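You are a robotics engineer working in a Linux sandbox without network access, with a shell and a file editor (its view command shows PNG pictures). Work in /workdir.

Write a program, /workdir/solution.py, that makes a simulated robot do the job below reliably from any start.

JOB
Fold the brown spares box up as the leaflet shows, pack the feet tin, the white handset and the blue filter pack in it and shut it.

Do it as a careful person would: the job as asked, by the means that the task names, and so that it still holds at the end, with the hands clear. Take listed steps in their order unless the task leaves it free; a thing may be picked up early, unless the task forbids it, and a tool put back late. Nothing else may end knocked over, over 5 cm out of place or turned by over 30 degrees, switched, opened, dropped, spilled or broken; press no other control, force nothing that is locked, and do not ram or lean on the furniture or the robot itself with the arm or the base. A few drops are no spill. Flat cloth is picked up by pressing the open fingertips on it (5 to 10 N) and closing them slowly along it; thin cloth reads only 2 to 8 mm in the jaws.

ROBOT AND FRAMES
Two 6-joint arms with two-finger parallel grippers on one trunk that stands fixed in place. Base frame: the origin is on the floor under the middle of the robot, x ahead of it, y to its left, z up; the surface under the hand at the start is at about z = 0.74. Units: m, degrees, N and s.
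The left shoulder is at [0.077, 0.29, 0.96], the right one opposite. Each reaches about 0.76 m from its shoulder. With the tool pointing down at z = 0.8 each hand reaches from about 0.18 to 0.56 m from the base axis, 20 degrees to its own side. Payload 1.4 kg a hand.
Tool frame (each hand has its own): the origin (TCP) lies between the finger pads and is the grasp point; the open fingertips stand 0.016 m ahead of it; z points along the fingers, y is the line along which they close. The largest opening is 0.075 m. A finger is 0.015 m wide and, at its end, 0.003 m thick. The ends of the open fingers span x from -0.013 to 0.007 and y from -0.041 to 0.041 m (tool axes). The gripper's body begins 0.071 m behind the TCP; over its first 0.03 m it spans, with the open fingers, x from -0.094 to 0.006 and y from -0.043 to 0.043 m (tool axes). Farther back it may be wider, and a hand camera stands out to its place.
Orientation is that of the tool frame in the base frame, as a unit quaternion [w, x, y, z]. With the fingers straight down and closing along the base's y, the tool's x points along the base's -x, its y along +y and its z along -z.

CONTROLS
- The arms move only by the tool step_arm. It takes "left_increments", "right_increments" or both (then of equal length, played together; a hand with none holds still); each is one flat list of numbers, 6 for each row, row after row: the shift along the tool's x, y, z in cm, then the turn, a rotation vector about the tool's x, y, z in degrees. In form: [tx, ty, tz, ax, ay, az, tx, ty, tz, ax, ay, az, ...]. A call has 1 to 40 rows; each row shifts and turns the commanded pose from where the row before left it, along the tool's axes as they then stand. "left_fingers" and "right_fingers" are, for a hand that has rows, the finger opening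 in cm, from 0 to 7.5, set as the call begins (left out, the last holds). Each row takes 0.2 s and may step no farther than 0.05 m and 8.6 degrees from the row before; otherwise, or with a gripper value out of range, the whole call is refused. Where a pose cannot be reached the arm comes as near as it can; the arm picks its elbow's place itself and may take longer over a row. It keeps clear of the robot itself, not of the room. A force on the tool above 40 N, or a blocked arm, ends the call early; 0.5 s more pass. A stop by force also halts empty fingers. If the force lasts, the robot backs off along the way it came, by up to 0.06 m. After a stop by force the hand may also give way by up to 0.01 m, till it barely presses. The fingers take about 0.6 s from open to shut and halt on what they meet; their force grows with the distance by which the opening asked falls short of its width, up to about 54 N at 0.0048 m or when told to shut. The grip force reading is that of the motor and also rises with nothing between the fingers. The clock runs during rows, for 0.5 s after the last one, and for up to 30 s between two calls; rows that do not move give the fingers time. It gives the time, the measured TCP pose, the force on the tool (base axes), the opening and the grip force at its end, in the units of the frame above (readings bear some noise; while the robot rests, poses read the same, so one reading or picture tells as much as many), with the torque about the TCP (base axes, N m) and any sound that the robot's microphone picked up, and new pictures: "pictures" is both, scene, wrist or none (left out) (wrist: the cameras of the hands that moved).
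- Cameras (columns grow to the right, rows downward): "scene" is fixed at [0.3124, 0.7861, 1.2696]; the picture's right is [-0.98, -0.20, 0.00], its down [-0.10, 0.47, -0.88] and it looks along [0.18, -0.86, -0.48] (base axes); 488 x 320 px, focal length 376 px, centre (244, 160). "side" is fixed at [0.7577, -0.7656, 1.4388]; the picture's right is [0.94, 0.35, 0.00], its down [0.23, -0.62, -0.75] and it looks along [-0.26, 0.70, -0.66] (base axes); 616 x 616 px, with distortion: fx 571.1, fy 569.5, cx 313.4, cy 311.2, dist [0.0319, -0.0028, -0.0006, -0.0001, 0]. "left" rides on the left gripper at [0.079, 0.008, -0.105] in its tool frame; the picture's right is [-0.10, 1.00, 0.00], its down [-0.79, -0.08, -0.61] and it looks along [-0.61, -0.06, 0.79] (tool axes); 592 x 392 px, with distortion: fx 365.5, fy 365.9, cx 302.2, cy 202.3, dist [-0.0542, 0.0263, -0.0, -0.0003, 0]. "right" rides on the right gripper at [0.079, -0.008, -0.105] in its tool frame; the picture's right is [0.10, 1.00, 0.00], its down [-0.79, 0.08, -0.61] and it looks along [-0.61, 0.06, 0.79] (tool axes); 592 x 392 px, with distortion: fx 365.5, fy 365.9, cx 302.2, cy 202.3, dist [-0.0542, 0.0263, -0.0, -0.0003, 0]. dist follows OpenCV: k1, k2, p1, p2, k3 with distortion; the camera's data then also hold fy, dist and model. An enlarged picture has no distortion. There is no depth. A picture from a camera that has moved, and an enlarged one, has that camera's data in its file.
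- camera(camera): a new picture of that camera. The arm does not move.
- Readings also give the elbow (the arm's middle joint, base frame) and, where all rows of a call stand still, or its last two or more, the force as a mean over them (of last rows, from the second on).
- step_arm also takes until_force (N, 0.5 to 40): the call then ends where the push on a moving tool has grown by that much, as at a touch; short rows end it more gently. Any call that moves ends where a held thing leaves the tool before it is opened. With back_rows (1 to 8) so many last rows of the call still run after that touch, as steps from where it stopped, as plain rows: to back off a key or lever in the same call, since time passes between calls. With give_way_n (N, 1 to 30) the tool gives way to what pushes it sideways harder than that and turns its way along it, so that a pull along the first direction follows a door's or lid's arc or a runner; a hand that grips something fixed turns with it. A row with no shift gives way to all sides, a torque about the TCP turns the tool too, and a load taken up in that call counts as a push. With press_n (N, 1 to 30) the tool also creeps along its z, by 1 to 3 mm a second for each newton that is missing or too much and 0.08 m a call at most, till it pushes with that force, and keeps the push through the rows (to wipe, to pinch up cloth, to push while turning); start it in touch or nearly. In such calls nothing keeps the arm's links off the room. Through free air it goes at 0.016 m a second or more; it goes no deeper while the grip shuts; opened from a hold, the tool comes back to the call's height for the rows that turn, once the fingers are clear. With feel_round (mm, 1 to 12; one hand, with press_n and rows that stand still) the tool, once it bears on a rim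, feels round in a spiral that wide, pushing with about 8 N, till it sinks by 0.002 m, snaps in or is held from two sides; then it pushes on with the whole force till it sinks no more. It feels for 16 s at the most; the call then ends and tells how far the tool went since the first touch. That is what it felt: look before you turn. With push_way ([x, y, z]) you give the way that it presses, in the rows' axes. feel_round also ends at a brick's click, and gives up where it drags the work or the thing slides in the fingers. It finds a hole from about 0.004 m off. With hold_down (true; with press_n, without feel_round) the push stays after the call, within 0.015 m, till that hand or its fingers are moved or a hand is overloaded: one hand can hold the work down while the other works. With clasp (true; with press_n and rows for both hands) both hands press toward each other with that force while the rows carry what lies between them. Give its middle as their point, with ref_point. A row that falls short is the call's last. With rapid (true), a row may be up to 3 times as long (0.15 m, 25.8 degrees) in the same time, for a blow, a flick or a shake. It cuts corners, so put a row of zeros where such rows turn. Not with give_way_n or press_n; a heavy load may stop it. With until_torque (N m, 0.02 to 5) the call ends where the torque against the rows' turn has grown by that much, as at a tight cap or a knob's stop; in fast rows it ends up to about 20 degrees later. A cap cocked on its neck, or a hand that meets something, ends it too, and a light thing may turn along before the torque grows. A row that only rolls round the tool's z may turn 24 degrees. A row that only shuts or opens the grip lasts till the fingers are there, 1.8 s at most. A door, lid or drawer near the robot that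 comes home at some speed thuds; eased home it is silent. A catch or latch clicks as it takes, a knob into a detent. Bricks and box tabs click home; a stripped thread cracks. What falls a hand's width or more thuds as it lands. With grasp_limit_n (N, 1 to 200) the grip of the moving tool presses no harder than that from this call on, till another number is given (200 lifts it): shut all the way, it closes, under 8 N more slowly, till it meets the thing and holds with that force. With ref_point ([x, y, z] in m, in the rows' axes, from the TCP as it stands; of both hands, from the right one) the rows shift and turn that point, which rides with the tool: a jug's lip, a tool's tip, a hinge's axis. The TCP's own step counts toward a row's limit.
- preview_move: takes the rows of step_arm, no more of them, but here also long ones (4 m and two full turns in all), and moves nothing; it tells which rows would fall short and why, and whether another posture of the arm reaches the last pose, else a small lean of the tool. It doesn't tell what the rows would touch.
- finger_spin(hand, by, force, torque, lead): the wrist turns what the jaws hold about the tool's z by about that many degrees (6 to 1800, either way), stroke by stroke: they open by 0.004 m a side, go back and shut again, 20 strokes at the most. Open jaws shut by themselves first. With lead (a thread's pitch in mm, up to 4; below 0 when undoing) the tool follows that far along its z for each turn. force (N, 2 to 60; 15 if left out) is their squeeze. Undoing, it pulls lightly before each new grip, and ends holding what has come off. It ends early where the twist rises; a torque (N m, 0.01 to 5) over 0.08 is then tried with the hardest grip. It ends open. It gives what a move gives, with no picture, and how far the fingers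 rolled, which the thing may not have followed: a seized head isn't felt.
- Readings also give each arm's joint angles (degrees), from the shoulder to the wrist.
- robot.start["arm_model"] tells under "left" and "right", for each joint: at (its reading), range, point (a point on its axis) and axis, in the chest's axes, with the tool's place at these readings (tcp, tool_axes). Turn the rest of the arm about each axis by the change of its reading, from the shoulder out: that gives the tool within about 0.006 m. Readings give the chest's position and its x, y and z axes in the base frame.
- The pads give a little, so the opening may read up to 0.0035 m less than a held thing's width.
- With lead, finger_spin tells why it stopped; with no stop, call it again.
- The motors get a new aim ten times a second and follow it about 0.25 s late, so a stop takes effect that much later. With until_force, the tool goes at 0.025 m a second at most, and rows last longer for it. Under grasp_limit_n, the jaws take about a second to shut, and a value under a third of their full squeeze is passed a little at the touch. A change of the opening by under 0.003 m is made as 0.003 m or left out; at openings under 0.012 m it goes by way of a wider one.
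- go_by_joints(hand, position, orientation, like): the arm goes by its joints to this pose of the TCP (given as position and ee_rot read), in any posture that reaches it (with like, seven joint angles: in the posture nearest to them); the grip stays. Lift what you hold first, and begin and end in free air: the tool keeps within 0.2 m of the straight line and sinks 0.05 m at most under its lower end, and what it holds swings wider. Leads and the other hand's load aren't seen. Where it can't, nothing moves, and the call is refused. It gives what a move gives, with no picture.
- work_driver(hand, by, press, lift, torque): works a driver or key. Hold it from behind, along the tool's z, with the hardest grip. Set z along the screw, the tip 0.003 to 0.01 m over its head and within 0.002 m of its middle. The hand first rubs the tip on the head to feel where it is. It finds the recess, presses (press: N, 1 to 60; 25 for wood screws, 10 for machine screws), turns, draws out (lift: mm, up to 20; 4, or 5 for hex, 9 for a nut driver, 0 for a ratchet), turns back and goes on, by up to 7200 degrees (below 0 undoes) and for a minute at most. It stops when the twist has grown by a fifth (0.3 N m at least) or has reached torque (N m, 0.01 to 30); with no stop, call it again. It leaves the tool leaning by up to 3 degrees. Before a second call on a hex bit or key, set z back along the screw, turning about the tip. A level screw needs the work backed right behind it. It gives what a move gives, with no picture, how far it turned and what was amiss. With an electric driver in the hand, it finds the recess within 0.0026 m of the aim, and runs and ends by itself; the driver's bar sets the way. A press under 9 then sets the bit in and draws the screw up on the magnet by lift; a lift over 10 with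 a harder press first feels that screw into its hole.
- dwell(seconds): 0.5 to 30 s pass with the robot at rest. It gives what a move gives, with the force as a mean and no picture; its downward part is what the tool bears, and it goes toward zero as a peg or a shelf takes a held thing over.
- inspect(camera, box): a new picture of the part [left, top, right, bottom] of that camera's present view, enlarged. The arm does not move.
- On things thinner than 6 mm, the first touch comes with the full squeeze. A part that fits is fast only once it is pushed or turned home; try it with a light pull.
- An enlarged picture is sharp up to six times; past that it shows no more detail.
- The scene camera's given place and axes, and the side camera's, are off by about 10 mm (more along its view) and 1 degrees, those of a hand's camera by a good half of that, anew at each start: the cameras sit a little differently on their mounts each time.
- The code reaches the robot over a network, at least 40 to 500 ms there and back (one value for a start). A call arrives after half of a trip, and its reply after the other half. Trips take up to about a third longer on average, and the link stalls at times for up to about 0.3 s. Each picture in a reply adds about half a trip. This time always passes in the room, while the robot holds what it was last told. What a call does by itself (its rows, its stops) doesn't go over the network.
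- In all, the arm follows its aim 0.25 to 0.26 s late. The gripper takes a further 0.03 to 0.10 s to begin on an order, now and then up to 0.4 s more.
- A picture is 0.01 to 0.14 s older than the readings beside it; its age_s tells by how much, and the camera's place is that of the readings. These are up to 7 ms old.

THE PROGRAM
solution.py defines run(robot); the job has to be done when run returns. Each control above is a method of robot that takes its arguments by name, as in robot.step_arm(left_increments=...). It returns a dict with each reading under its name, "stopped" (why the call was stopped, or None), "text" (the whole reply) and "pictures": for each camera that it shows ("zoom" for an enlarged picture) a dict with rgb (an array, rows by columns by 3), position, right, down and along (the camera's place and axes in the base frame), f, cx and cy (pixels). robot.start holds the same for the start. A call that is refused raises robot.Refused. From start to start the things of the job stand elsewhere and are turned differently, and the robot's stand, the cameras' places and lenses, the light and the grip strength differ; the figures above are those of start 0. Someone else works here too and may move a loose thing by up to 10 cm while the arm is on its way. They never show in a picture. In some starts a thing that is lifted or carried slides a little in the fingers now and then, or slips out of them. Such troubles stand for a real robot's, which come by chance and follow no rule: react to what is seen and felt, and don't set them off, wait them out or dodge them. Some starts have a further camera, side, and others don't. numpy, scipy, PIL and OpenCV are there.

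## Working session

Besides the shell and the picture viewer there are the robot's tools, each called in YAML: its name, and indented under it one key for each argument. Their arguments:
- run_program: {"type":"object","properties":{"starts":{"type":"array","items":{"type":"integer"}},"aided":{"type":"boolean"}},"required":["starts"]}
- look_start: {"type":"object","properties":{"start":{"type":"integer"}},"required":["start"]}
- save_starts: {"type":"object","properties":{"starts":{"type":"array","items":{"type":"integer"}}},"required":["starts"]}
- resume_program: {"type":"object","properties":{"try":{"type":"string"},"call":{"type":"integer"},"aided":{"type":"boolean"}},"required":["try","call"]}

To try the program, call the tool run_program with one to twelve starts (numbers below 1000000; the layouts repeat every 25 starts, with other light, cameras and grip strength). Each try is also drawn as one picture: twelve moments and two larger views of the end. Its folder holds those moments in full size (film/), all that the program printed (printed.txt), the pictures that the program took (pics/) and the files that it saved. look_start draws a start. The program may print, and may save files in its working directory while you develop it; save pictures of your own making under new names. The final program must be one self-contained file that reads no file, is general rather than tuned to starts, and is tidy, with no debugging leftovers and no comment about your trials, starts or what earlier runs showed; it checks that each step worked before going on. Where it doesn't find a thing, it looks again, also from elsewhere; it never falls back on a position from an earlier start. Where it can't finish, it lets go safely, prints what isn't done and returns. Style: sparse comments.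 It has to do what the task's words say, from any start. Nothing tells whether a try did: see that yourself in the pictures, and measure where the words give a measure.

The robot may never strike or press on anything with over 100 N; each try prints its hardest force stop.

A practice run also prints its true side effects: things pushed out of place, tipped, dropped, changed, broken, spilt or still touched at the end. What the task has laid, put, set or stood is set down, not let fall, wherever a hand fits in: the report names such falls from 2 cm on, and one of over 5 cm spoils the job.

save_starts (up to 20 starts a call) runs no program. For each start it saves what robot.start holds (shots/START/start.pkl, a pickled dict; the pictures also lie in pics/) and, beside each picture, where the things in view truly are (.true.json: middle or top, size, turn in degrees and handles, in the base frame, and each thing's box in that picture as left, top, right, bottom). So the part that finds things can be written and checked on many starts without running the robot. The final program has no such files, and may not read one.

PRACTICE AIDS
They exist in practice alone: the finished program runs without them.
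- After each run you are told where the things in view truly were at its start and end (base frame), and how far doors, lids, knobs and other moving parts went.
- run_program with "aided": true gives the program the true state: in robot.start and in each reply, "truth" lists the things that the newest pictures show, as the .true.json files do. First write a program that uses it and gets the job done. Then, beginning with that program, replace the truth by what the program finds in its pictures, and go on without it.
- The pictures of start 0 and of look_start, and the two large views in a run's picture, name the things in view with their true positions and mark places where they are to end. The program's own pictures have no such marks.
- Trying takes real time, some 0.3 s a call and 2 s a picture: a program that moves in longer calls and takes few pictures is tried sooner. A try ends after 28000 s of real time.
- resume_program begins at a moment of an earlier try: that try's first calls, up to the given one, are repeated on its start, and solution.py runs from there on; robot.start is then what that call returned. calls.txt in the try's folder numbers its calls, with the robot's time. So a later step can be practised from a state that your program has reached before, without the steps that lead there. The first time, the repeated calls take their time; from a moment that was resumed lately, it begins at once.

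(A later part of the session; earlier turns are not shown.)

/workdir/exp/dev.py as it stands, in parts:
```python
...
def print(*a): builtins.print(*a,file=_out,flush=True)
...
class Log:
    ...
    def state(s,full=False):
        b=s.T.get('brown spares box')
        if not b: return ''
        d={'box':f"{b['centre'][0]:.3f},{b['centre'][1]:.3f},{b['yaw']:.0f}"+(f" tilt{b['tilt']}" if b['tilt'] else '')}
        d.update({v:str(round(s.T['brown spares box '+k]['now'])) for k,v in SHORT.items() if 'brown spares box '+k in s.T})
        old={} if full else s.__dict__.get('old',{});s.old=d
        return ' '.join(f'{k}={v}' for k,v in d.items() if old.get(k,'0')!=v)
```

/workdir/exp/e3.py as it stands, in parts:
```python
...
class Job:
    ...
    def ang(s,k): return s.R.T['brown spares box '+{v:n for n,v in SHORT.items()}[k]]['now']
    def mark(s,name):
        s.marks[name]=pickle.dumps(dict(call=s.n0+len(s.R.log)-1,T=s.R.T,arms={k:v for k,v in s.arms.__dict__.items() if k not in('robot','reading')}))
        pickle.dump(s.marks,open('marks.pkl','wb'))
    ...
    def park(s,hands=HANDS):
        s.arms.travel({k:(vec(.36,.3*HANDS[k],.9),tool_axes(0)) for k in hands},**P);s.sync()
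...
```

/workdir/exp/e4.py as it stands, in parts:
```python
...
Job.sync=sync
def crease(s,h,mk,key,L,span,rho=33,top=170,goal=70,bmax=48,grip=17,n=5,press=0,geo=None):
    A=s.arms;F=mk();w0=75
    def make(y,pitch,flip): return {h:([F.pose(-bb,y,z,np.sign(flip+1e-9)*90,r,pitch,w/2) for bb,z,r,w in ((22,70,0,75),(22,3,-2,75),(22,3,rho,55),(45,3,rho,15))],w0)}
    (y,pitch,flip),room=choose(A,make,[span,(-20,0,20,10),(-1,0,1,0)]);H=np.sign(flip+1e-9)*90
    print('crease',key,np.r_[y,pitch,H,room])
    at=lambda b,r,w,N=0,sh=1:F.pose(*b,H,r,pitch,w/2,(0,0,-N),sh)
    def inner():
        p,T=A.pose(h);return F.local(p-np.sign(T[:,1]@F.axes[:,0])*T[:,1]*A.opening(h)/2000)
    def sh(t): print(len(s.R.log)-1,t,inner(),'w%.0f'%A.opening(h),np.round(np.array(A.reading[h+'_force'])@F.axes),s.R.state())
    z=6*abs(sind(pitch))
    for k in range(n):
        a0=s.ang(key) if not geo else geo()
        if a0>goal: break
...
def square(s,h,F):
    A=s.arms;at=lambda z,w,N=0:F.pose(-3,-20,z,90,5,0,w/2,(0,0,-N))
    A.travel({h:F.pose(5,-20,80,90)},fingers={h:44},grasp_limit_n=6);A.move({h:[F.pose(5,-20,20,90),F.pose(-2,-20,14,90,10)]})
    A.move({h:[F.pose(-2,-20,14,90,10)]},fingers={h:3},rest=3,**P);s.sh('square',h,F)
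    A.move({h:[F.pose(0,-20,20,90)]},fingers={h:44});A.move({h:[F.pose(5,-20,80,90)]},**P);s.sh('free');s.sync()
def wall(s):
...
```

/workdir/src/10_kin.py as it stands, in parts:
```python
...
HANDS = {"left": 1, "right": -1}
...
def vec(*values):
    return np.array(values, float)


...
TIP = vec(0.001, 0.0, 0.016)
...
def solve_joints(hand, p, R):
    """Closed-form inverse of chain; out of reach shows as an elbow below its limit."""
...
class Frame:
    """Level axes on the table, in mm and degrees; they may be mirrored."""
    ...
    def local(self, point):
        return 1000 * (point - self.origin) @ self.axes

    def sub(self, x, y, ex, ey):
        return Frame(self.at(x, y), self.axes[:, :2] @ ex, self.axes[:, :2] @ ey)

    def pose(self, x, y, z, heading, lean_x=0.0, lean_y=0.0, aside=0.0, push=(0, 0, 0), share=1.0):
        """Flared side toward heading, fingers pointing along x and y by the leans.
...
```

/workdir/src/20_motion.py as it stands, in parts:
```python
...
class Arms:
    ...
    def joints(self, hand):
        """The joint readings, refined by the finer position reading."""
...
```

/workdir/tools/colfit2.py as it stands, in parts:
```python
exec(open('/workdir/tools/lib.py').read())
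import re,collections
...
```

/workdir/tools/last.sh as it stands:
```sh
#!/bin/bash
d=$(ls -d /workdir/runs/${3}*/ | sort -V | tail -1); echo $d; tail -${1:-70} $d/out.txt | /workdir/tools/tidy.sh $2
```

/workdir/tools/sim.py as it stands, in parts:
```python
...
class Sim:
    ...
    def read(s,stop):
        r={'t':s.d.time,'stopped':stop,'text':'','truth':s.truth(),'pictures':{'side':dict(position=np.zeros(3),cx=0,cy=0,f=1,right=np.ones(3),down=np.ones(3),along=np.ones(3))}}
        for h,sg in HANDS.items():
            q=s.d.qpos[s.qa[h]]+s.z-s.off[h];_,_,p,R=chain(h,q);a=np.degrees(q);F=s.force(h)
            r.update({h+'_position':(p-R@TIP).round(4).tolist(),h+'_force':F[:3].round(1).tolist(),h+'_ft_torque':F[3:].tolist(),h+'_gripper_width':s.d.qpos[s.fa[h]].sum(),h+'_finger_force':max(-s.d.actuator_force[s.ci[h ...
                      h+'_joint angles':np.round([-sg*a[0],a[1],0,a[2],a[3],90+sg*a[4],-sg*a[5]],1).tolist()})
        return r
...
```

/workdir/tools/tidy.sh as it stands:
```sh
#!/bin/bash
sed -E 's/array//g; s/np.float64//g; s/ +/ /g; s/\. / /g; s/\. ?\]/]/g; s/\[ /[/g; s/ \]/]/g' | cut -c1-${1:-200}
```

```bash
cd /workdir && tools/last.sh 400 170
```

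```text
/workdir/runs/032_start0/
crease wR [-0.8 -0.4 90 25.1]
12 shut [-20.1 -1.1 5.1] w53 [6 2 24] box=0.373,0.028,-178 wt=19 iw=59 wL=1
14 roll [-14.7 -1.6 7.7] w47 [-0 -0 27] wR=44
20 free [-22.9 -2.1 16.3] w75 [-1 1 -1] wR=18
28 shut [-32.5 -0.5 5.8] w63 [3 2 24] 
30 roll [-20.5 0.4 8.6] w43 [-0 -2 22] box=0.375,0.029,-177 wR=68
36 free [-34.9 -1.6 16.5] w75 [0 0 -2] box=0.376,0.030,-177 wR=37
STOP stopped in row 3 (right hand): the arm was blocked (hand on something outside); the commanded pose is now the measured one
44 shut [-36.1 -0.9 4.4] w66 [4 -0 6] box=0.375,0.030,-177
46 roll [-32.1 -0.7 6.5] w46 [1 -1 27] box=0.374,0.030,-177 wR=85
48 roll [-29.5 -0.8 8.4] w24 [-1 -2 24] wR=133
50 close [-28 -0.8 8.8] w15 [-4 -1 23] wR=153
52 close [-27.6 -0.9 8.8] w12 [-1 -1 24] wR=158
60 free [-38.2 0.2 13.8] w75 [0 0 -2] wR=86
68 shut [-38.9 3.1 4.9] w54 [4 0 24] 
70 roll [-36.1 2.7 6.5] w43 [0 -1 28] wR=94
72 roll [-33.6 2.5 8.4] w38 [-1 -1 24] wR=112
74 close [-33.2 2.8 8.6] w28 [-1 -1 24] wR=128
76 close [-32.5 2.8 8.6] w19 [-3 -2 22] wR=149
78 close [-31.7 2.7 8.6] w13 [-1 -1 24] wR=161
86 free [-40.6 4.2 14.6] w75 [0 1 -1] wR=90
crease wL [0 0 90 37.9]
98 shut [-23.3 1.9 5.4] w60 [2 -1 23] box=0.375,0.029,-177
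100 roll [-17 3.4 7.5] w52 [-3 1 24] wL=50
106 free [-23.1 2.3 11.1] w75 [0 1 -1] wL=22
114 shut [-34.6 0.4 5.1] w70 [1 -2 20] box=0.376,0.029,-177
116 roll [-31.8 2.7 5.4] w47 [-3 1 24] box=0.377,0.029,-176 wL=33
STOP stopped in row 3 (right hand): the force on the tool passed its limit at 46 N (the readings are from after the stop); the commanded pose is now the measured one
122 free [-35.2 2 10.4] w75 [1 0 -1] 
130 shut [-43.3 2.2 5.4] w73 [1 -1 25] 
132 roll [-41.1 3.7 3.8] w61 [-5 0 29] wL=73
134 roll [-38.3 5.5 5.8] w42 [-7 0 28] wL=113
136 close [-36.9 5.9 5.6] w32 [-5 2 25] wL=127
138 close [-34.6 5.9 6.2] w22 [-11 2 34] box=0.378,0.029,-176 wL=145
140 close [-33.4 6 6.1] w12 [-11 3 33] wL=162
STOP stopped in row 2 (right hand): the force on the tool passed its limit at 47 N (the readings are from after the stop); the commanded pose is now the measured one
148 free [-46.5 3.8 8.6] w75 [1 -0 -1] box=0.386,0.032,-178 wR=89 wL=85
156 shut [-48.6 2.3 5.9] w54 [-1 -0 26] wL=88
158 roll [-48.6 3.8 3.7] w44 [-4 1 30] wL=123
160 roll [-46 4.7 5.9] w34 [-8 3 29] wL=137
STOP stopped in row 2 (right hand): the force on the tool passed its limit at 43 N (the readings are from after the stop); the commanded pose is now the measured one
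162 close [-45 3.7 5.6] w23 [-1 1 1] wL=150
170 free [-54.1 3.4 8.2] w75 [-0 -0 -1] box=0.388,0.033,-178 wL=85
178 shut [-50.1 3.8 5.9] w56 [-1 -1 25] 
180 roll [-47.4 4.7 6.9] w45 [-2 0 28] wL=115
182 roll [-48 6 5.5] w40 [-2 -0 23] wL=126
184 close [-47.8 6.4 5] w30 [-6 2 31] wL=142
186 close [-47.2 6.5 5.2] w20 [-6 2 31] wL=158
188 close [-46.5 6.8 5.4] w13 [-6 1 28] box=0.389,0.033,-178 wL=89
STOP stopped in row 2 (right hand): the force on the tool passed its limit at 45 N (the readings are from after the stop); the commanded pose is now the measured one
196 free [-48 4.9 9.8] w74 [2 -1 -0] box=0.390,0.034,-179 wL=19
crease fl [0 0 90 43.9]
208 shut [-15.6 -12.5 5.1] w59 [2 2 23] box=0.390,0.033,-179 wL=37
210 roll [-13.4 -13.7 5.1] w50 [-2 0 30] fl=45
216 free [-15.1 -18.3 8.7] w75 [-1 0 -1] box=0.389,0.033,-179 fl=18
224 shut [-28 -10.1 5.3] w64 [-1 2 23] box=0.390,0.033,-179
226 roll [-25.7 -11.8 8.4] w49 [-4 2 29] fl=78
232 free [-20.9 -16.2 7.5] w74 [-1 0 -1] box=0.389,0.035,-179 fl=37
240 shut [-34.2 -9.4 5.5] w59 [-2 3 23] fl=49
242 roll [-34.3 -12.9 4.1] w40 [-0 0 30] fl=100
244 roll [-34.2 -11.6 8.4] w22 [-3 1 30] fl=145
246 close [-34.5 -11.8 8.3] w14 [-2 2 29] fl=159
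254 free [-33.2 -13.7 9] w75 [0 0 -1] fl=84
262 shut [-38.9 -11 5.2] w53 [-1 2 26] 
264 roll [-36.9 -11.7 4.4] w40 [-0 0 30] box=0.390,0.034,-179 fl=105
266 roll [-38.6 -12.2 8.1] w36 [-2 1 29] fl=120
268 close [-39.3 -13.2 7.9] w29 [-0 2 30] fl=135
270 close [-39.1 -12.8 8.1] w19 [-2 2 30] fl=156
272 close [-38.8 -13 8.1] w10 [-2 2 29] fl=168
280 free [-37.4 -16.6 8.4] w75 [-1 1 -3] box=0.389,0.034,-179 fl=93
crease sR [-14.7 7.8 90 25.1]
294 shut [-21.9 -13.2 5.2] w66 [3 -2 21] 
296 roll [-14.8 -16.4 6.6] w58 [-0 2 25] sR=43
302 free [-22.3 -11.7 15.4] w75 [-0 0 -1] sR=18
310 shut [-25.7 -14.8 5.6] w67 [2 -2 21] 
312 roll [-19.8 -16.8 8.6] w51 [-2 2 25] sR=76
318 free [-23.1 -13.6 13.7] w74 [-0 -0 -1] sR=36
326 shut [-29.8 -11.3 5.6] w61 [1 -2 21] sR=40
328 roll [-26.9 -13.2 5.6] w46 [1 3 28] sR=81
330 roll [-26 -13.3 8.1] w30 [-1 2 25] sR=114 feR=-6 wt=18 iw=57
332 close [-25.4 -14.4 8.5] w22 [-2 4 26] box=0.388,0.034,-179 sR=127 feR=-9 iw=55
340 free [-29.1 -10.9 13.7] w74 [-1 0 -1] box=0.389,0.035,-179 sR=66 feR=-1
348 shut [-42.8 -13.3 5.7] w60 [1 -1 21] box=0.388,0.034,-179 sR=69
350 roll [-40.5 -15.7 5.9] w39 [1 1 28] box=0.387,0.034,-179 sR=116 feR=-6
352 roll [-39.6 -15.9 8.2] w29 [-1 2 25] sR=138 feR=-10 beR=-6 wt=17 iw=54
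360 free [-42.6 -13.5 13.1] w74 [-0 -1 -2] box=0.388,0.035,-179 sR=75 feR=-1 beR=0
crease sL [-24.5 3.1 90 25.8]
372 shut [-19.1 -28.4 5.2] w64 [4 2 20] 
374 roll [-16 -27.3 5.9] w58 [-1 -0 25] box=0.387,0.035,-179 sL=41
380 free [-20.5 -29.6 10.9] w75 [1 1 -2] sL=16
388 shut [-24.3 -27.2 5.3] w68 [4 3 22] box=0.388,0.035,-179
390 roll [-20.3 -25.3 6.6] w53 [0 -1 22] box=0.387,0.034,-179 sL=68
396 free [-25 -27.3 11] w74 [-0 -0 -1] box=0.385,0.034,-178 sL=32
404 shut [-28.6 -27.1 5] w65 [4 4 20] sL=33
406 roll [-26.9 -25.1 5.3] w51 [-0 1 26] sL=74
408 roll [-25.8 -24.5 6.3] w35 [-2 0 25] sL=107 feL=-3
410 close [-26.3 -24.8 5.3] w28 [-3 2 26] sL=116 feL=-6
412 close [-25.8 -24.5 6.1] w22 [-0 -1 24] sL=125 feL=-8
420 free [-31.2 -27.1 11] w74 [0 1 -1] sL=66 feL=-1
428 shut [-42 -24.8 5.3] w57 [1 3 22] box=0.386,0.034,-178 sL=74
430 roll [-42.4 -22.7 5.3] w41 [1 1 25] sL=112 feL=-4
432 roll [-40.5 -22.5 6.3] w28 [-3 -0 26] sL=139 feL=-10 beL=-9
440 free [-44.2 -24.7 9.3] w75 [-0 1 -2] box=0.385,0.034,-179 sR=74 sL=75 feL=-1 beL=0
ear [51.7 2.6 -22.7 8.3 44.5 190 9 35] 31.068058067405786
456 60 [27.7 25.3 14] w0 [-1.2 1.2 1.6] box=0.385,0.032,-178 sR=77 beR=61
458 150 [17.3 -26.4 7.5] w0 [2.2 -0.5 -0.4] sR=69 beR=148
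460 free box=0.385,0.032,-179 beR=78
ear [-177.1 -7 -13.2 5.4 50 195.5 -13.5 -1] 30.003377562985108
474 60 [33.9 29.4 7.5] w0 [-3.8 -1.2 0.1] box=0.385,0.033,-178 sL=91 beL=57
476 150 [24.7 -20.2 11.3] w0 [4.1 2.4 0.2] sL=67 beL=148
478 free sL=66 beL=78
ear [49.1 -0.8 -19.4 4.2 49 181.1 -0.9 -10.8] 25.804152314085435
492 60 [-17.8 56.1 24.1] w0 [-7.5 7.9 6.2] box=0.386,0.032,-179 sR=92 feR=1 wt=18 iw=74
494 150 [-18.3 59.3 24.2] w0 [-0.1 12.6 9.9] box=0.386,0.024,-177 sR=78 feR=2 wt=21 iw=79
496 free box=0.389,0.023,-178 sR=75 feR=1 beL=77 wt=18 iw=59
ear [-180 0 -15 0 45 180 0 -10] 32.64487552190378
510 60 [-5.7 45.3 20.1] w0 [-8.5 4 -0.3] sL=92 feL=1 iw=58
512 150 [-3.9 -14.6 25.2] w0 [-0.3 4.9 1.4] box=0.388,0.022,-177 wt=17
514 free box=0.379,0.026,-172 sL=75
EARS box=0.379,0.027,-172 sR=75 sL=75 feR=1 feL=1 beR=78 beL=77 wt=17 iw=58 wR=89 wL=38 fl=93
524 square [-7.2 -18.1 14.1] w4 [1.7 -0.7 1] box=0.388,0.026,-172 tilt1 sR=92
528 free box=0.388,0.026,-172 sR=75
STOP stopped in row 4 (left hand): the held thing left the tool; the commanded pose is now the measured one
534 square [-5.1 -21.7 20.6] w3 [1.3 -0.2 3.7] box=0.383,0.023,-172 tilt4 sL=93 fw=1 bw=-2
538 free box=0.382,0.023,-172 sL=75 bw=-1
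wall [19.1 0.5 -10.2 -12.7 50.3 178.9 8 -30.9 -69.4 136.6 18.9 29.2] 16.666638596411797
550 grip [60.5 -14.3 25.8] w3 [1.1 0.9 0.6] box=0.398,0.028,-172 sL=92 beL=78 fw=0 wt=18 bw=0
552 raised [27.4 -22.8 86.5] w3 [11 -2.9 1] box=0.396,0.020,-170 tilt16 sL=90 beL=79 fw=2 wt=29 iw=73 bw=16
558 let go box=0.396,0.023,-170 tilt9 sL=91 beL=78 fw=1 wt=19 iw=60 bw=9
564 w [-14.9 19.1 56.5] w75 [7.2 -0.8 0.4] box=0.397,0.021,-170 tilt16 sL=89 beL=79 fw=2 bw=16
568 w [-13.1 19.3 54.9] w58 [4.5 0.6 0] box=0.397,0.020,-170 tilt18 sL=87 wt=21 bw=18
572 w [-10.3 19.3 51.5] w44 [3.4 -0.8 -0.2] sL=86 beL=78 wt=23
576 w [-9.7 41 66.8] w56 [13.1 1.2 15.4] box=0.411,0.017,-177 tilt26 sL=66 feL=3 beL=77 fw=3 wt=50 bw=26
580 w [4.9 35.5 36.4] w65 [5 2.6 4.5] box=0.406,0.019,-174 tilt12 sL=72 feL=2 beL=44 fw=2 wt=66 bw=12
584 w [9.2 33.7 20.2] w65 [4.2 2.7 4] box=0.405,0.020,-174 tilt6 sL=79 beL=28 wt=71 bw=8
588 w [9.7 33 17.2] w65 [1.7 3.1 3.5] box=0.405,0.019,-173 tilt5 sL=80 beL=27 wt=70
592 w [10 32.7 17.8] w65 [3 3.2 0.5] wt=66
600 over [1.9 -83.7 58.2] w4 [-0.4 0.4 1.8] box=0.409,-0.018,-173 sL=75 feL=1 beL=50 fw=0 wt=36 iw=58 bw=7 lid=-2

 return self.send({h: c + c[-1:] * rest for h, c in commands.items()}, **options)
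 ~~~~~~~~~^^^^^^^^^^^^^^^^^^^^^^^^^^^^^^^^^^^^^^^^^^^^^^^^^^^^^^^^^^^^^^^^
 File "solution.py", line 255, in send
 raise Failed(check)
<run_path>.Failed: right hand would fall short: row 1, 2 (row 1: the arm would meet the robot's body; short by 0.024 m and 4.0 degrees; no clear posture reaches the last 
```

```bash
cd /workdir && cat tools/sim.py tools/dry.py tools/lib.py tools/resume.py tools/last.sh tools/build.sh tools/cam.py
```

```text
"""My own rough stand-in for the robot and the box, for cheap dry runs."""
import mujoco,numpy as np,cv2
from scipy.spatial import ConvexHull
from scipy.spatial.transform import Rotation
K={};exec(open('/workdir/src/10_kin.py').read(),K)
chain,solve_joints,TIP,LINKS,FLANGE=K['chain'],K['solve_joints'],K['TIP'],K['LINKS'],K['FLANGE']
HANDS={'left':1,'right':-1}
f=lambda v:' '.join('%.6g'%x for x in np.ravel(v))
rect=lambda a,b,c,d:[(a,c),(b,c),(b,d),(a,d)]
def panels():
    P=[('base',None,(0,0),None,0,[rect(-86.5,86.5,-79,86.5),rect(-86.5,86.5,-86.5,-84),rect(-29.3,29.3,-84,-79),rect(66,86.5,-84,-79),rect(-86.5,-66,-84,-79)])]
    for k,n in((1,'right'),(-1,'left')):
        m=lambda L:[[(k*x,y) for x,y in L]]
        P+=[(n+' side','base',(k*86.5,0),(0,-k,0),.169,m(rect(86.5,131.6,-83.2,83.2))),
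            (n+' front ear',n+' side',(k*110,-83.2),(-1,0,0),.04,m([(89.9,-83.2),(129.7,-83.2),(129.7,-124),(119.6,-143.5),(89.9,-143.5)])),
            (n+' back ear',n+' side',(k*110,83.2),(1,0,0),.04,m([(89.9,83.2),(129.7,83.2),(129.7,115.7),(119.7,134.8),(89.9,134.8)])),
            (n+' lid wing','lid',(k*82.1,213),(0,-k,0),.15,m([(82.1,137.8),(96.3,143),(107,157),(118.7,178),(118.7,273.7),(82.1,287.8)]))]
    P+=[('front wall','base',(0,-86.5),(-1,0,0),.173,[rect(-88,88,-131.6,-86.5)]),('wall top','front wall',(0,-131.6),(-1,0,0),.168,[rect(-84,84,-138.3,-131.6)]),
        ('inner wall','wall top',(0,-138.3),(-1,0,0),.167,[[(-83.5,-138.3),(83.5,-138.3),(80.8,-181.7),(-80.8,-181.7)],rect(31.5,63.5,-184.6,-181.7),rect(-63.5,-31.5,-184.6,-181.7)]),
        ('back wall','base',(0,86.5),(1,0,0),.173,[rect(-86.5,86.5,86.5,131.7)]),('lid','back wall',(0,131.7),(1,0,0),.165,[rect(-82.1,82.1,131.7,294.6)]),
        ('lid flap','lid',(0,294.6),(1,0,0),.153,[[(-76.8,294.6),(76.8,294.6),(65.4,331.4),(-65.4,331.4)]])]
    return P
class Refused(Exception): pass
class Sim:
    Refused=Refused
    def __init__(s,box=(.451,-.047,-158),items=None,seed=0,mu=(.5,.5,1.2),err=0,edge=.27,pre={},ref=.008,imp='.95 .99 .001',opt='cone="elliptic" impratio="10"'):
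        s.rng=rng=np.random.default_rng(seed);s.P=P=panels();assets=[];s.pad={}
        def mesh(V): assets.append(f'<mesh name="m{len(assets)}" vertex="{f(V)}"/>');return f'type="mesh" mesh="m{len(assets)-1}"'
        def body(p,o):
            n,_,h,ax,_,polys=p;h=np.array(h)/1000
            x=f'<body name="{n}" pos="{f(np.r_[h-o,0])}"><joint name="{n}" axis="{f(ax)}" range="-2 3.13" armature="{2e-4*p[4]}" damping="{.012*p[4]}" frictionloss="{.07*p[4]}" solreffriction=".004 1" solimpfriction=".9999 .9999 .001"/>' if ax else f'<body name="base" pos="{box[0]} {box[1]} .7415" euler="0 0 {np.radians(box[2])}"><freejoint/>'
            for q in polys:
                q=np.array(q)/1000-h;lo,hi=q.min(0),q.max(0)
                g=f'type="box" pos="{f(np.r_[(lo+hi)/2,0])}" size="{f(np.r_[(hi-lo)/2,.0015])}"' if len({*np.round(q[:,0],5)})==2 and len({*np.round(q[:,1],5)})==2 else mesh([[*v,z] for v in q for z in(-.0015,.0015)])
                x+=f'<geom {g} density="200" friction="{mu[0]}" rgba=".75 .58 .38 1"/>'
            return x+''.join(body(c,h) for c in P if c[1]==n)+'</body>'
        X=body(P[0],np.zeros(2));act=eq=''
        s.items=items or {'feet tin':(.399,.304,0),'white handset':(.643,.059,117),'blue filter pack':(.663,-.431,-158)}
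        s.size={'feet tin':(.055,.055,.024),'white handset':(.038,.115,.017),'blue filter pack':(.045,.07,.02)}
        for (n,(x,y,a)),c in zip(s.items.items(),('.5 .5 .5','1 1 1','.1 .2 .7')):
            z=np.array(s.size[n])/2;X+=f'<body name="{n}" pos="{x} {y} {.74+z[2]}" euler="0 0 {np.radians(a)}"><freejoint/><geom type="{"cylinder" if "tin" in n else "box"}" size="{f(z[1:] if "tin" in n else z)}" mass=".05" friction=".5" rgba="{c} 1"/></body>'
        for h,sg in HANDS.items():
            pos=K['arm_base'](h)
            for j in range(6):
                X+=f'<body name="{h}{j}" pos="{f(pos)}" gravcomp="1"><joint name="{h}{j}" axis="{f(np.eye(3)[K["JOINT_AXES"][j]])}" armature="{.032 if j<3 else .004}" damping="{(6,6,5,1.2,.6,.6)[j]}" frictionloss="{(.46,2,1.24,.42,.18,.19)[j]*(1+.12*err*rng.normal())}" solreffriction=".004 1" solimpfriction=".999 .9999 .001"/><inertial pos="{f(LINKS[j]/2)}" mass="{(.3,1.2,.85,.4,.4,.6)[j]}" diaginertia=".002 .002 .002"/>'
                pos=LINKS[j];act+=f'<position joint="{h}{j}" kp="{(75,75,75,20,11,11)[j]}"/>'
            X+=f'<body name="{h}tool" pos="{f(pos)}" xyaxes="{f(FLANGE.T[:2])}" gravcomp="1" childclass="hand"><geom type="box" pos="-.045 0 -.09" size=".05 .043 .014"/><geom type="box" pos="-.045 0 -.15" size=".029 .029 .05"/><geom type="box" pos=".087 0 -.133" size=".014 .014 .014"/>'
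            for k in(1,-1):
                X+=f'<body name="{h}f{k}" gravcomp="1"><joint name="{h}f{k}" type="slide" axis="0 {k} 0" range="0 .0375" armature=".3" damping="30"/>'
                S=[(0,-6,2),(27,-33,6.5),(70,-92,23)]
                for a,b in zip(S,S[1:]): X+=f'<geom {mesh(np.array([(x,k*y,-z) for z,x0,t in(a,b) for x,y in((6,0),(6,t),(x0,0),(x0,min(t,5)))])/1000)}/>'
                X+='</body>';act+=f'<position joint="{h}f{k}" kp="22500" forcerange="-54 54"/>'
            X+='</body>'*7;eq+=f'<joint joint1="{h}f1" joint2="{h}f-1" solref=".004 1" solimp=".99 .999 .001"/>'
        s.m=m=mujoco.MjModel.from_xml_string(f'''<mujoco><compiler angle="radian"/><option timestep=".002" integrator="implicitfast" {opt}><flag multiccd="enable"/></option>
        <default><geom solref="{ref} 1" solimp="{imp}"/><default class="hand"><geom contype="2" conaffinity="1" mass=".01" friction="{mu[2]}" rgba=".25 .25 .25 1"/></default></default><asset>{"".join(assets)}</asset>
        <worldbody><geom type="plane" pos="0 0 .74" size="1 1 1" friction="{mu[1]}"/>{X}</worldbody><equality>{eq}</equality><actuator>{act}</actuator></mujoco>''')
        s.d=d=mujoco.MjData(m);J=lambda n:m.joint(n)
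        s.qa={h:np.array([J(f'{h}{j}').qposadr[0] for j in range(6)]) for h in HANDS};s.fa={h:[J(f'{h}f{k}').qposadr[0] for k in(1,-1)] for h in HANDS};s.ci={'left':0,'right':8}
        s.hq=np.array([J(p[0]).qposadr[0] for p in P[1:]]);s.hj=np.array([J(p[0]).id for p in P[1:]]);s.My=.8*np.array([p[4] for p in P[1:]]);s.peak=np.full(14,.21)
        s.z=np.array([0,0,np.pi/2,0,0,0]);s.cmd={};s.w={h:.075 for h in HANDS};s.wn=dict(s.w);s.aim={};s.queue={h:[] for h in HANDS}
        s.off={h:err*np.radians(rng.normal(size=6)*[.1,.1,.1,.2,.2,.5]) for h in HANDS}
        for h,sg in HANDS.items():
            s.cmd[h]=(np.array([.33,.15*sg,.951]),np.diag([-1.,1,-1]));q=s.ik(h);d.qpos[s.qa[h]]=q-s.z;d.qpos[s.fa[h]]=.0375;s.aim[h]=q;d.ctrl[s.ci[h]:s.ci[h]+6]=q-s.z
        for i,p in enumerate(P[1:]):
            for n,v in pre.items():
                if p[0].endswith(n): s.peak[i]=np.radians(v);m.qpos_spring[s.hq[i]]=.57*(s.peak[i]-.21);d.qpos[s.hq[i]]=.6*(s.peak[i]-.21)
        s.shots=[];s.calls=0;s.watch=None;s.run(.2);s.start=s.read(None)
    def ik(s,h,pose=None): p,R=pose or s.cmd[h];return solve_joints(h,p+R@TIP,R)+s.off[h]
    def force(s,h):
        q=s.d.qpos[s.qa[h]]+s.z;P,A,p,R=chain(h,q);a=s.m.joint(h+'0').dofadr[0];t=s.d.qfrc_constraint[a:a+6].copy();d=s.d
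        for j in range(6): t[j]-=.75*d.efc_force[(d.efc_type==1)&(d.efc_id==a+j)].sum()
        return np.linalg.solve(np.c_[np.cross(A,p-P),A],t)
    def run(s,T):
        m,d=s.m,s.d
        for i in range(round(T/.02)):
            for h in HANDS:
                c=s.ci[h]
                if s.queue[h]: s.aim[h]=s.queue[h].pop(0)
                d.ctrl[c:c+6]=s.aim[h]-s.z;s.wn[h]+=np.clip(s.w[h]-s.wn[h],-.0025 if m.actuator_forcerange[c+6,0]<-53 else -.0012,.0025);d.ctrl[c+6:c+8]=s.wn[h]/2
            q=d.qpos[s.hq];s.peak=np.maximum(s.peak,abs(q));span=.21+.43*(s.peak-.21)
            m.qpos_spring[s.hq]=np.clip(m.qpos_spring[s.hq],q-span,q+span);m.jnt_stiffness[s.hj]=s.My/span
            mujoco.mj_step(m,d,10)
        if s.watch: s.watch(s)
    def poses(s,h,rows):
        p,R=s.cmd[h];out=[]
        for r in np.reshape(rows,(-1,6)):
            if np.linalg.norm(r[:3])>5 or np.linalg.norm(r[3:])>8.6: raise Refused('row too long')
            p,R=p+R@r[:3]/100,R@K['exp_rot'](np.radians(r[3:]));out.append((p,R))
        return out
    def preview_move(s,**k):
        for h in HANDS:
            for pose in s.poses(h,k.get(h+'_increments',[])):
                q=s.ik(h,pose)
                if (q<K['JOINT_LOW']-.02).any() or (q>K['JOINT_HIGH']+.02).any(): return {'text':f'{h} hand would fall short {np.degrees(q)}','stopped':None}
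        return {'text':'every row is in reach','stopped':None}
    def step_arm(s,pictures=None,grasp_limit_n=None,**k):
        W={h:s.poses(h,k[h+'_increments']) for h in HANDS if h+'_increments' in k};stop=None
        for h in W:
            q=s.ik(h);s.queue[h]=[q]*8
            for pose in W[h]: q1=s.ik(h,pose);s.queue[h]+=list(np.linspace(q,q1,11)[1:]);q=q1
            s.cmd[h]=pose;s.m.dof_frictionloss[s.m.joint(h+'1').dofadr[0]]=75*K['friction_band'](h,q)[1]
            if h+'_fingers' in k:
                if not 0<=k[h+'_fingers']<=7.5: raise Refused('fingers')
                s.w[h]=k[h+'_fingers']/100 or -.005;s.wn[h]=np.clip(s.wn[h],s.d.qpos[s.fa[h]].sum()-.005,1)
            if grasp_limit_n: s.m.actuator_forcerange[s.ci[h]+6:s.ci[h]+8,0]=-min(54,grasp_limit_n)
        for i in range(2*len(W[h])+5):
            s.run(.1)
            if any(np.linalg.norm(s.force(h)[:3])>40 for h in W):
                stop='force limit'
                for h in HANDS:
                    q=s.d.qpos[s.qa[h]]+s.z;s.queue[h]=[q];_,_,p,R=chain(h,q-s.off[h]);s.cmd[h]=(p-R@TIP,R)
                s.run(.5);break
        r=s.read(stop);s.run(.1);return r
    def dwell(s,seconds): s.run(seconds);return s.read(None)
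    def inspect(s,**k): s.snap();return {'pictures':{},'truth':s.truth()}
    camera=inspect
    def truth(s):
        T=[]
        for n,b in[('brown spares box','base')]+[(n,n) for n in s.items]:
            B=s.d.body(b);R=B.xmat.reshape(3,3);T.append(dict(name=n,centre=B.xpos.round(3).tolist(),yaw=round(np.degrees(np.arctan2(R[1,0],R[0,0]))),tilt=round(np.degrees(np.arccos(min(R[2,2],1)))),size=s.size.get(n)))
        return T+[dict(name='brown spares box '+p[0],now=np.degrees(s.d.qpos[a]),pivot=s.d.body(p[0]).xpos.round(3).tolist()) for p,a in zip(s.P[1:],s.hq)]
    def read(s,stop):
        r={'t':s.d.time,'stopped':stop,'text':'','truth':s.truth(),'pictures':{'side':dict(position=np.zeros(3),cx=0,cy=0,f=1,right=np.ones(3),down=np.ones(3),along=np.ones(3))}}
        for h,sg in HANDS.items():
            q=s.d.qpos[s.qa[h]]+s.z-s.off[h];_,_,p,R=chain(h,q);a=np.degrees(q);F=s.force(h)
            r.update({h+'_position':(p-R@TIP).round(4).tolist(),h+'_force':F[:3].round(1).tolist(),h+'_ft_torque':F[3:].tolist(),h+'_gripper_width':s.d.qpos[s.fa[h]].sum(),h+'_finger_force':max(-s.d.actuator_force[s.ci[h]+6],0),
                      h+'_joint angles':np.round([-sg*a[0],a[1],0,a[2],a[3],90+sg*a[4],-sg*a[5]],1).tolist()})
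        return r
    def contacts(s,least=.3):
        out={};F=np.zeros(6)
        for i,c in enumerate(s.d.contact):
            mujoco.mj_contactForce(s.m,s.d,i,F);n=tuple(s.m.body(s.m.geom_bodyid[g]).name for g in c.geom);out[n]=out.get(n,0)+F[0]
        return {'|'.join(n):round(float(v),1) for n,v in out.items() if v>least and n[0]!='world'}
    def snap(s,eye=(.5,-.35,.4),at=(0,0,.02),fl=800,size=(400,300)):
        m,d=s.m,s.d;B=d.body('base');Rb=B.xmat.reshape(3,3);at=B.xpos+Rb@at;eye=at+Rb@eye;z=K['unit'](at-eye);x=K['unit'](np.cross(z,(0,0,1)));C=np.array([x,np.cross(z,x),z])
        im=np.full((size[1],size[0],3),215,np.uint8);zb=np.full(im.shape[:2],9.);U=np.stack([*np.meshgrid((np.arange(size[0])-size[0]/2)/fl,(np.arange(size[1])-size[1]/2)/fl),np.ones(zb.shape)],-1)
        for g in range(1,m.ngeom):
            if m.geom_type[g]==7: a=m.mesh_vertadr[m.geom_dataid[g]];V=m.mesh_vert[a:a+m.mesh_vertnum[m.geom_dataid[g]]]
            elif m.geom_type[g]==6: V=(np.array(list(np.ndindex(2,2,2)))*2-1)*m.geom_size[g]
            else: V=np.array([(np.cos(t),np.sin(t),k) for t in np.arange(16)*np.pi/8 for k in(1,-1)])*m.geom_size[g][[0,0,1]]
            V=(d.geom_xpos[g]+V@d.geom_xmat[g].reshape(3,3).T-eye)@C.T
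            if V[:,2].min()<.03: continue
            H=ConvexHull(V)
            for t,e in zip(H.simplices,H.equations):
                if e[3]<=0: continue
                k=cv2.fillConvexPoly(np.zeros(zb.shape,np.uint8),np.round(16*(V[t,:2]/V[t,2:]*fl+np.array(size)/2)).astype(np.int32),1,shift=4).nonzero()
                Z=np.clip(-e[3]/(U[k]@e[:3]+1e-12),V[t,2].min(),V[t,2].max());ok=Z<zb[k];k=(k[0][ok],k[1][ok]);zb[k]=Z[ok];im[k]=255*m.geom_rgba[g,:3]*(.65+.35*(e[:3]@C)@(.3,.5,.8))
        s.shots.append(im);return im
import sys,os,time,runpy
sys.path.insert(0,'/workdir/tools')
from sim import *
from mont import mont
os.makedirs('/tmp/dry',exist_ok=True);os.chdir('/tmp/dry')
S=eval('Sim(%s)'%(sys.argv[1] if len(sys.argv)>1 else ''));t=time.time()
runpy.run_path('/workdir/solution.py',dict(SIM=S))['run'](S)
if S.shots: mont(S.shots[-12:],'/workdir/view/m.png',min(4,len(S.shots)))
os.system("cat /tmp/dry/out.txt | /workdir/tools/tidy.sh");print('sim',round(S.d.time),'s in',round(time.time()-t))
import sys,glob,pickle,json
sys.path.insert(0,'/workdir/tools')
for _f in sorted(glob.glob('/workdir/src/[0-8]*.py')): exec(compile(open(_f).read(),_f,'exec'))
np.set_printoptions(precision=2,suppress=True,linewidth=200)
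from mont import mont
from cam import load,truth
def q2R(q): return Rotation.from_quat([q[1],q[2],q[3],q[0]]).as_matrix()
def rdir(n): return sorted(glob.glob(f'/workdir/runs/{n}*'))[-1]
def getlog(n): return pickle.load(open(rdir(n)+'/log.pkl','rb'))
def rpose(r,h): R=q2R(r[h+'_ee_rot']);return np.array(r[h+'_position'])+R@TIP,R
import sys,glob,pickle
d=sorted(glob.glob(f'/workdir/runs/{sys.argv[1]}*'))[-1]
m=pickle.load(open(d+'/marks.pkl','rb'))[sys.argv[2]]
print('STATE=',repr(m));print(d.split('/')[-1],'call',pickle.loads(m)['call'],file=sys.stderr)
#!/bin/bash
d=$(ls -d /workdir/runs/${3}*/ | sort -V | tail -1); echo $d; tail -${1:-70} $d/out.txt | /workdir/tools/tidy.sh $2
#!/bin/bash
cd /workdir; cat src/[0-8]*.py exp/dev.py - > solution.py; python3 -m py_compile solution.py
import numpy as np, cv2, json, glob
def proj(c,P):
    P=np.asarray(P,float)-c['position']
    z=P@np.asarray(c['along']);x=P@np.asarray(c['right'])/z;y=P@np.asarray(c['down'])/z
    if 'dist' in c:
        k1,k2,p1,p2,k3=c['dist'];r2=np.minimum(x*x+y*y,3);g=1+k1*r2+k2*r2**2+k3*r2**3
        x,y=x*g+2*p1*x*y+p2*(r2+2*x*x),y*g+p1*(r2+2*y*y)+2*p2*x*y
    uv=np.stack([c['f']*x+c['cx'],c.get('fy',c['f'])*y+c['cy']],-1)
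    uv[z<0.01]=-1e4
    return uv
def ortho(c,O,ex,ey,w,h,res):
    u,v=np.meshgrid(np.arange(w),np.arange(h))
    P=np.asarray(O)+u[...,None]*res*np.asarray(ex)+v[...,None]*res*np.asarray(ey)
    uv=(proj(c,P)-0.5).astype(np.float32)
    return cv2.remap(c['rgb'],uv[...,0],uv[...,1],cv2.INTER_LINEAR)
def load(f):
    c=json.load(open(f[:-4]+'.json'));c={k:(np.array(v) if isinstance(v,list) else v) for k,v in c.items()}
    c['rgb']=cv2.imread(f)[...,::-1].copy();return c
def truth(s):
    T={}
    for f in glob.glob(f'/workdir/shots/{s}/pics/*.true.json'):
        for t in json.load(open(f))['things']: T[t['name']]=t
    return T
```

```bash
cd /workdir
cat > exp/b2.py <<'E'
def body(J):
    J.park()
    crease(J,'left',lambda:J.box.sub(0,-135,(0,-1),(-1,0)),'iw',46.7,(-20,-18,-16,3),top=150,goal=55,bmax=26,geo=lambda:J.ang('wt')+J.ang('iw'))
    J.park();J.mark('iw');print(J.R.state(1))
    wall(J);J.park();J.mark('wall');print(J.R.state(1))
E
cat exp/e3.py exp/e4.py exp/b2.py | tools/build.sh && python3 tools/dry.py "box=(.375,.03,178),mu=(.5,.5,1),pre={'side':138,'ear':150,'wing':165,'flap':168}"; tools/last.sh 40 150 030
```

```text
crease iw [-18 0 90 49.3]
12 shut [-14.2 -17.1 2] w63 [4 -1 21] box=0.375,0.033,178 sR=76 sL=76 feR=83 feL=83 beR=83 beL=83 wt=1 wR=92 wL=92 fl=94
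14 roll [-6.4 -17.1 3.1] w52 [4 -3 25] box=0.375,0.032,178 sL=78 feL=90 wt=7 iw=2
20 free [-11.5 -16.4 13.9] w75 [0 -1 -2] box=0.375,0.031,178 feL=85
28 shut [-12.1 -16.6 2.1] w61 [4 -1 21] box=0.375,0.035,178 feL=84 wt=9 iw=3
30 roll [-3 -16.6 3.1] w49 [5 -3 25] box=0.375,0.034,178 sL=79 feL=86 fw=-1 wt=37 iw=14
36 free [-9.2 -15.9 13.9] w75 [0 -0 -2] box=0.375,0.033,178 sL=78 feL=85 fw=0 wt=14 iw=2
44 shut [-17.8 -17 2.1] w65 [2 -1 22] box=0.375,0.036,178 feL=84 wt=15
46 roll [-9.4 -16.9 3.2] w49 [5 -3 25] box=0.375,0.033,178 sL=80 feR=82 feL=90 fw=-1 wt=43 iw=19 fl=93
52 free [-15 -16.3 13.9] w75 [0 -1 -2] box=0.375,0.031,178 sL=78 feL=85 fw=0 wt=17 iw=4
60 shut [-18.4 -16.9 2] w64 [2 -1 22] box=0.375,0.034,178 sR=75 feL=84 wt=18 iw=5
62 roll [-9.5 -16.8 3.2] w47 [5 -3 25] box=0.375,0.032,178 sL=80 feL=91 fw=-1 wt=50 iw=20
68 free [-15.6 -16.3 13.9] w75 [0 -0 -2] box=0.375,0.031,178 sL=78 feL=85 fw=0 wt=21 iw=4
76 shut [-19.5 -17 2.1] w63 [2 -0 23] box=0.375,0.034,178 feL=84 wt=23 iw=5
78 roll [-9.2 -17 3.1] w45 [5 -3 25] box=0.375,0.031,178 sL=80 feL=91 fw=-1 wt=55 iw=19
84 free [-16.4 -16.2 13.9] w75 [0 -0 -2] box=0.375,0.029,178 sL=78 feL=85 fw=0 wt=25 iw=4
box=0.375,0.029,178 sR=75 sL=78 feR=82 feL=85 beR=83 beL=83 wt=25 iw=4 wR=92 wL=92 fl=93
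wall [20.6 0.5 -12 8.3 42.1 183.4 10 -34.5 -53.4 138.5 15.5 28.6] 20.62415203781615
100 grip [75.7 -7.2 27.5] w4 [7.6 -0.1 12.2] feL=84 fw=4 wt=29
102 raised [4.8 -8.2 81.9] w3 [5.8 -2.3 1.8] box=0.375,0.028,178 sL=77 feR=84 feL=85 fw=72 wt=27 iw=2
108 let go fw=36 wt=26 iw=6
112 w [-20.3 20.2 59.5] w75 [5 0.2 -1.6] feR=86 feL=86 fw=77
114 w [-18 20.6 57.5] w58 [3.2 0.4 1.2] feR=88 feL=88 fw=85
116 w [-14.1 20.8 57.4] w53 [4.6 -1.4 3.7] feR=87 fw=83 wt=25
118 w [-16 19 43.3] w45 [4.2 -6.5 8.3] sR=76 sL=78 feR=94 feL=92 beR=82 beL=82 fw=82 wt=50 iw=19
120 w [3.3 21.8 26.6] w32 [3.2 -0.1 5.8] box=0.375,0.027,178 sL=77 feR=85 feL=85 fw=67 wt=27 iw=5
122 w [12 22.3 24.5] w24 [3.7 0.9 9.2] feL=81 fw=61 wt=30 iw=4
124 w [10.3 23.1 25.9] w20 [-0.6 3 7.2] sL=76 beL=83 fw=65 wt=28 iw=1
126 w [5.6 23.6 28.5] w14 [-1.9 3.7 4.2] sL=75 feL=84 beL=85 fw=75 wt=17 iw=-1
132 over [-4.5 -50.2 58.4] w3 [0.2 0.4 1.8] box=0.375,0.028,177 tilt2 sL=73 feR=88 feL=87 beL=82 fw=85 wt=13 bw=-2 lid=-1
136 press [-18.9 -39.2 44.5] w3 [-0.7 3.8 9.7] box=0.374,0.028,177 tilt1 sR=92 feR=108 iw=0 bw=-1
138 press [-21.5 -37.5 42.6] w2 [0.7 2.4 20.8] box=0.374,0.028,177 sR=93 sL=72 feR=109 wt=12 iw=-1 bw=0 lid=0
140 press [-52.7 -61.3 4.7] w3 [0.3 0.1 26.4] sR=65 feR=87
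144 top free 
150 done box=0.375,0.011,177 sR=66 feR=84 feL=76 fw=44 wt=27 iw=6 wR=91 wL=91
box=0.375,0.011,177 sR=66 sL=72 feR=84 feL=76 beR=82 beL=82 fw=44 wt=27 iw=6 wR=91 wL=91 fl=93
sim 116 s in 14
/workdir/runs/030_start0/
404 roll [-46 -14.9 5.6] w38 [-0 2 23] sL=135
406 roll [-44.8 -14.3 6.5] w31 [-1 1 26] sL=138 feL=-8 beL=-8
408 close [-43.8 -14.2 6.5] w29 [-1 0 23] sL=140 feL=-12 beL=-12
416 free [-48.4 -16.9 12.2] w75 [-0 0 -2] sL=81 feL=1 beL=1
ear [58.1 -0.8 -15 -19.7 50 181.2 -0.5 -22.6] 26.767159027906537
432 60 [33.8 27.4 24.4] w1 [-2.4 0.9 0.9] sR=83 feR=64
434 150 [24.9 -31.3 20.4] w1 [2.4 -1 -1.2] sR=80 feR=147
436 free sR=77 feR=78
ear [-180 0 -15 0 45 180 0 -10] 31.87133871211151
450 60 [30.7 27.2 20.6] w1 [-4.4 0.2 -0.9] sL=87 feL=62
452 150 [22.1 -27.6 24.6] w1 [2.7 3.4 1] sL=74 feL=163
454 free feL=85
ear [51.7 2.6 -22.7 8.3 44.5 190 9 35] 29.072750049581213
468 60 [34 21.3 26.1] w0 [-1.5 0.9 0.9] box=0.382,0.027,175 sL=92 feL=86 beR=62
470 150 [22.4 -31.5 21.5] w0 [3.4 -0.4 0.1] sR=70 beR=155
472 free beR=82
ear [-180 0 -15 0 45 180 0 10] 37.226918444337656
486 60 [25.7 22 19.1] w0 [-5.1 -0.6 -0.1] sL=87 feL=85 beL=60
488 150 [20.5 -28.1 25.4] w0 [4.4 2.4 1.2] sL=73 beL=160
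490 free sL=72 beL=85
box=0.382,0.027,175 sR=70 sL=72 feR=78 feL=85 beR=82 beL=85 wR=86 wL=87 fl=94
crease iw [0 0 90 43.1]
505 shut [-20.2 -0.1 4.6] w70 [1 1 18] box=0.382,0.029,175
507 roll [-19.2 -4.6 5.9] w61 [-0 -0 26] box=0.383,0.028,176 sL=86 feL=121
513 free [-20.6 -0.9 13.4] w74 [0 -0 -2] sL=82 feL=85
521 shut [-19.2 -0.5 4.5] w69 [1 2 18] box=0.383,0.030,176
523 roll [-14.6 -2.4 6.4] w60 [1 0 25] sL=87 feL=114 wt=19 iw=23
529 free [-17 -0.2 13] w75 [-0 1 -1] sL=82 feL=85 wt=4 iw=6
537 shut [-19.2 -0.9 4.4] w69 [1 1 19] box=0.383,0.032,176
539 roll [-13.7 -3 6.5] w58 [0 1 24] sL=87 feL=113 wt=21 iw=32
545 free [-17.2 -0.5 14.8] w75 [0 -0 -0] sL=82 feL=85 wt=5 iw=10
553 shut [-22.1 0.1 4.6] w70 [1 -0 18] box=0.383,0.034,176
STOP stopped in row 7 (left hand): the arm was blocked (hand on something outside); the commanded pose is now the measured one
555 roll [-15.7 -0.5 7.4] w52 [0 -0 5] box=0.388,0.027,179 sL=92 feL=121 fw=3 wt=23 iw=38
561 free [-23.6 2.2 9.4] w75 [0 -0 -1] box=0.388,0.026,178 sL=82 feL=85 fw=0 wt=7 iw=16
569 shut [-26.1 1.1 4.3] w71 [1 -2 23] box=0.388,0.027,178
STOP stopped in row 7 (left hand): the arm was blocked; the commanded pose is now the measured one
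571 roll [-19 0.5 9.2] w47 [-1 0 0] box=0.392,0.001,-180 sL=85 feL=103 fw=1 wt=9 iw=26
577 free [-27.7 0.3 8.6] w75 [1 0 -2] sL=82 feL=85 fw=0
box=0.392,0.001,-180 sR=70 sL=82 feR=78 feL=85 beR=82 beL=85 wt=9 iw=26 wR=86 wL=87 fl=94
```

```bash
cd /workdir && grep -A16 "crease iw" runs/031_start0/out.txt | tools/tidy.sh 150
python3 - <<'E'
import re
s=open('/workdir/exp/e4.py').read()
s=s.replace("press=0,geo=None):","press=0,geo=None,pit=(-20,0,20,10),fl=(-1,0,1,0)):").replace("[span,(-20,0,20,10),(-1,0,1,0)]);H=np.sign(flip+1e-9)*90\n    print('crease'","[span,pit,fl]);H=np.sign(flip+1e-9)*90\n    print('crease'")
open('/workdir/exp/e4.py','w').write(s)
exec(open('/workdir/tools/lib.py').read())
F=Frame(vec(0,0,0),vec(1,0,0),vec(0,1,0)).sub(0,-135,(0,-1),(-1,0))
for pit in (0,15):
    p,R,_=F.pose(0,0,0,90,0,pit);print(pit,F.local(p+R@vec(-.055,0,-.05)),F.local(p+R@vec(.006,0,-.05)))
E
cat > exp/b2.py <<'E'
def resid(J,t):
    A=J.arms
    for h in HANDS: print(t,h,np.degrees(solve_joints(h,*A.command[h])-A.joints(h)),np.degrees(A.aimed[h]-A.joints(h)))
def body(J):
    J.park();resid(J,'park');A=J.arms
    for h in HANDS:
        p,R=A.command[h];p=p+vec(.01,0,.02);q=Rotation.from_matrix(R).as_quat()
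        A.reading=J.R.go_by_joints(hand=h,position=(p-R@TIP).tolist(),orientation=[q[3],*q[:3]]);A.command[h]=(p,R);A.goal[h]=None
        print(A.reading['text'][:300],A.reading['t'])
    resid(J,'gbj');J.park();resid(J,'park')
    crease(J,'left',lambda:J.box.sub(0,-135,(0,-1),(-1,0)),'iw',46.7,(-13,-12,-11,3),top=150,goal=55,bmax=30,geo=lambda:J.ang('wt')+J.ang('iw'),pit=(14,15,16,1),fl=(.5,.7,1,0))
    J.park();J.mark('iw');print(J.R.state(1))
    for k in (1,-1): square(J,'left',J.box.sub(k*86.5,0,(k,0),(0,1)))
    J.mark('square');wall(J);J.park();J.mark('wall');print(J.R.state(1))
E
(python3 tools/resume.py 030 ears; cat exp/e3.py exp/e4.py exp/b2.py) | tools/build.sh
```

```text
crease iw [0 0 90 39.5]
10 shut [-20.8 0.7 4.4] w70 [2 -2 19] box=0.374,0.029,-178 wL=1
12 roll [-16 -1.8 7.2] w59 [-1 1 25] wt=25 iw=27
18 free [-19.4 2 13.4] w75 [0 0 -1] wt=8 iw=8
26 shut [-22.2 -0.6 4.3] w70 [-0 -0 20] box=0.374,0.030,-178
28 roll [-17 -3.1 7.6] w55 [-1 1 24] box=0.374,0.028,-178 wt=34 iw=35
34 free [-20.7 1 14.2] w74 [0 -1 -2] box=0.374,0.026,-178 wt=13 iw=13
42 shut [-22.6 0.7 4.4] w68 [1 -1 20] box=0.374,0.028,-178
44 roll [-21.1 -0.4 5.5] w60 [-0 1 26] wt=28 iw=31
46 roll [-19.9 -1.5 7.1] w47 [-2 1 25] wt=42 iw=50
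48 close [-19.4 -1.7 7.4] w38 [-0 2 24] wt=40 iw=64
50 close [-17.8 -2.6 7.1] w29 [1 2 24] wt=33 iw=83
52 close [-16.9 -2.3 7.6] w20 [1 2 26] wt=35 iw=96
54 close [-14.6 -2.6 8.1] w14 [-0 3 24] wt=33 iw=117
62 free [-21 1.8 14.1] w75 [1 -0 -2] box=0.373,0.028,-178 wt=19 iw=59
0 [ 0. 55. 50.] [ 0. -6. 50.]
15 [ 0.   40.18 62.53] [  0.   -18.74  46.74]030_start0 call 494
```

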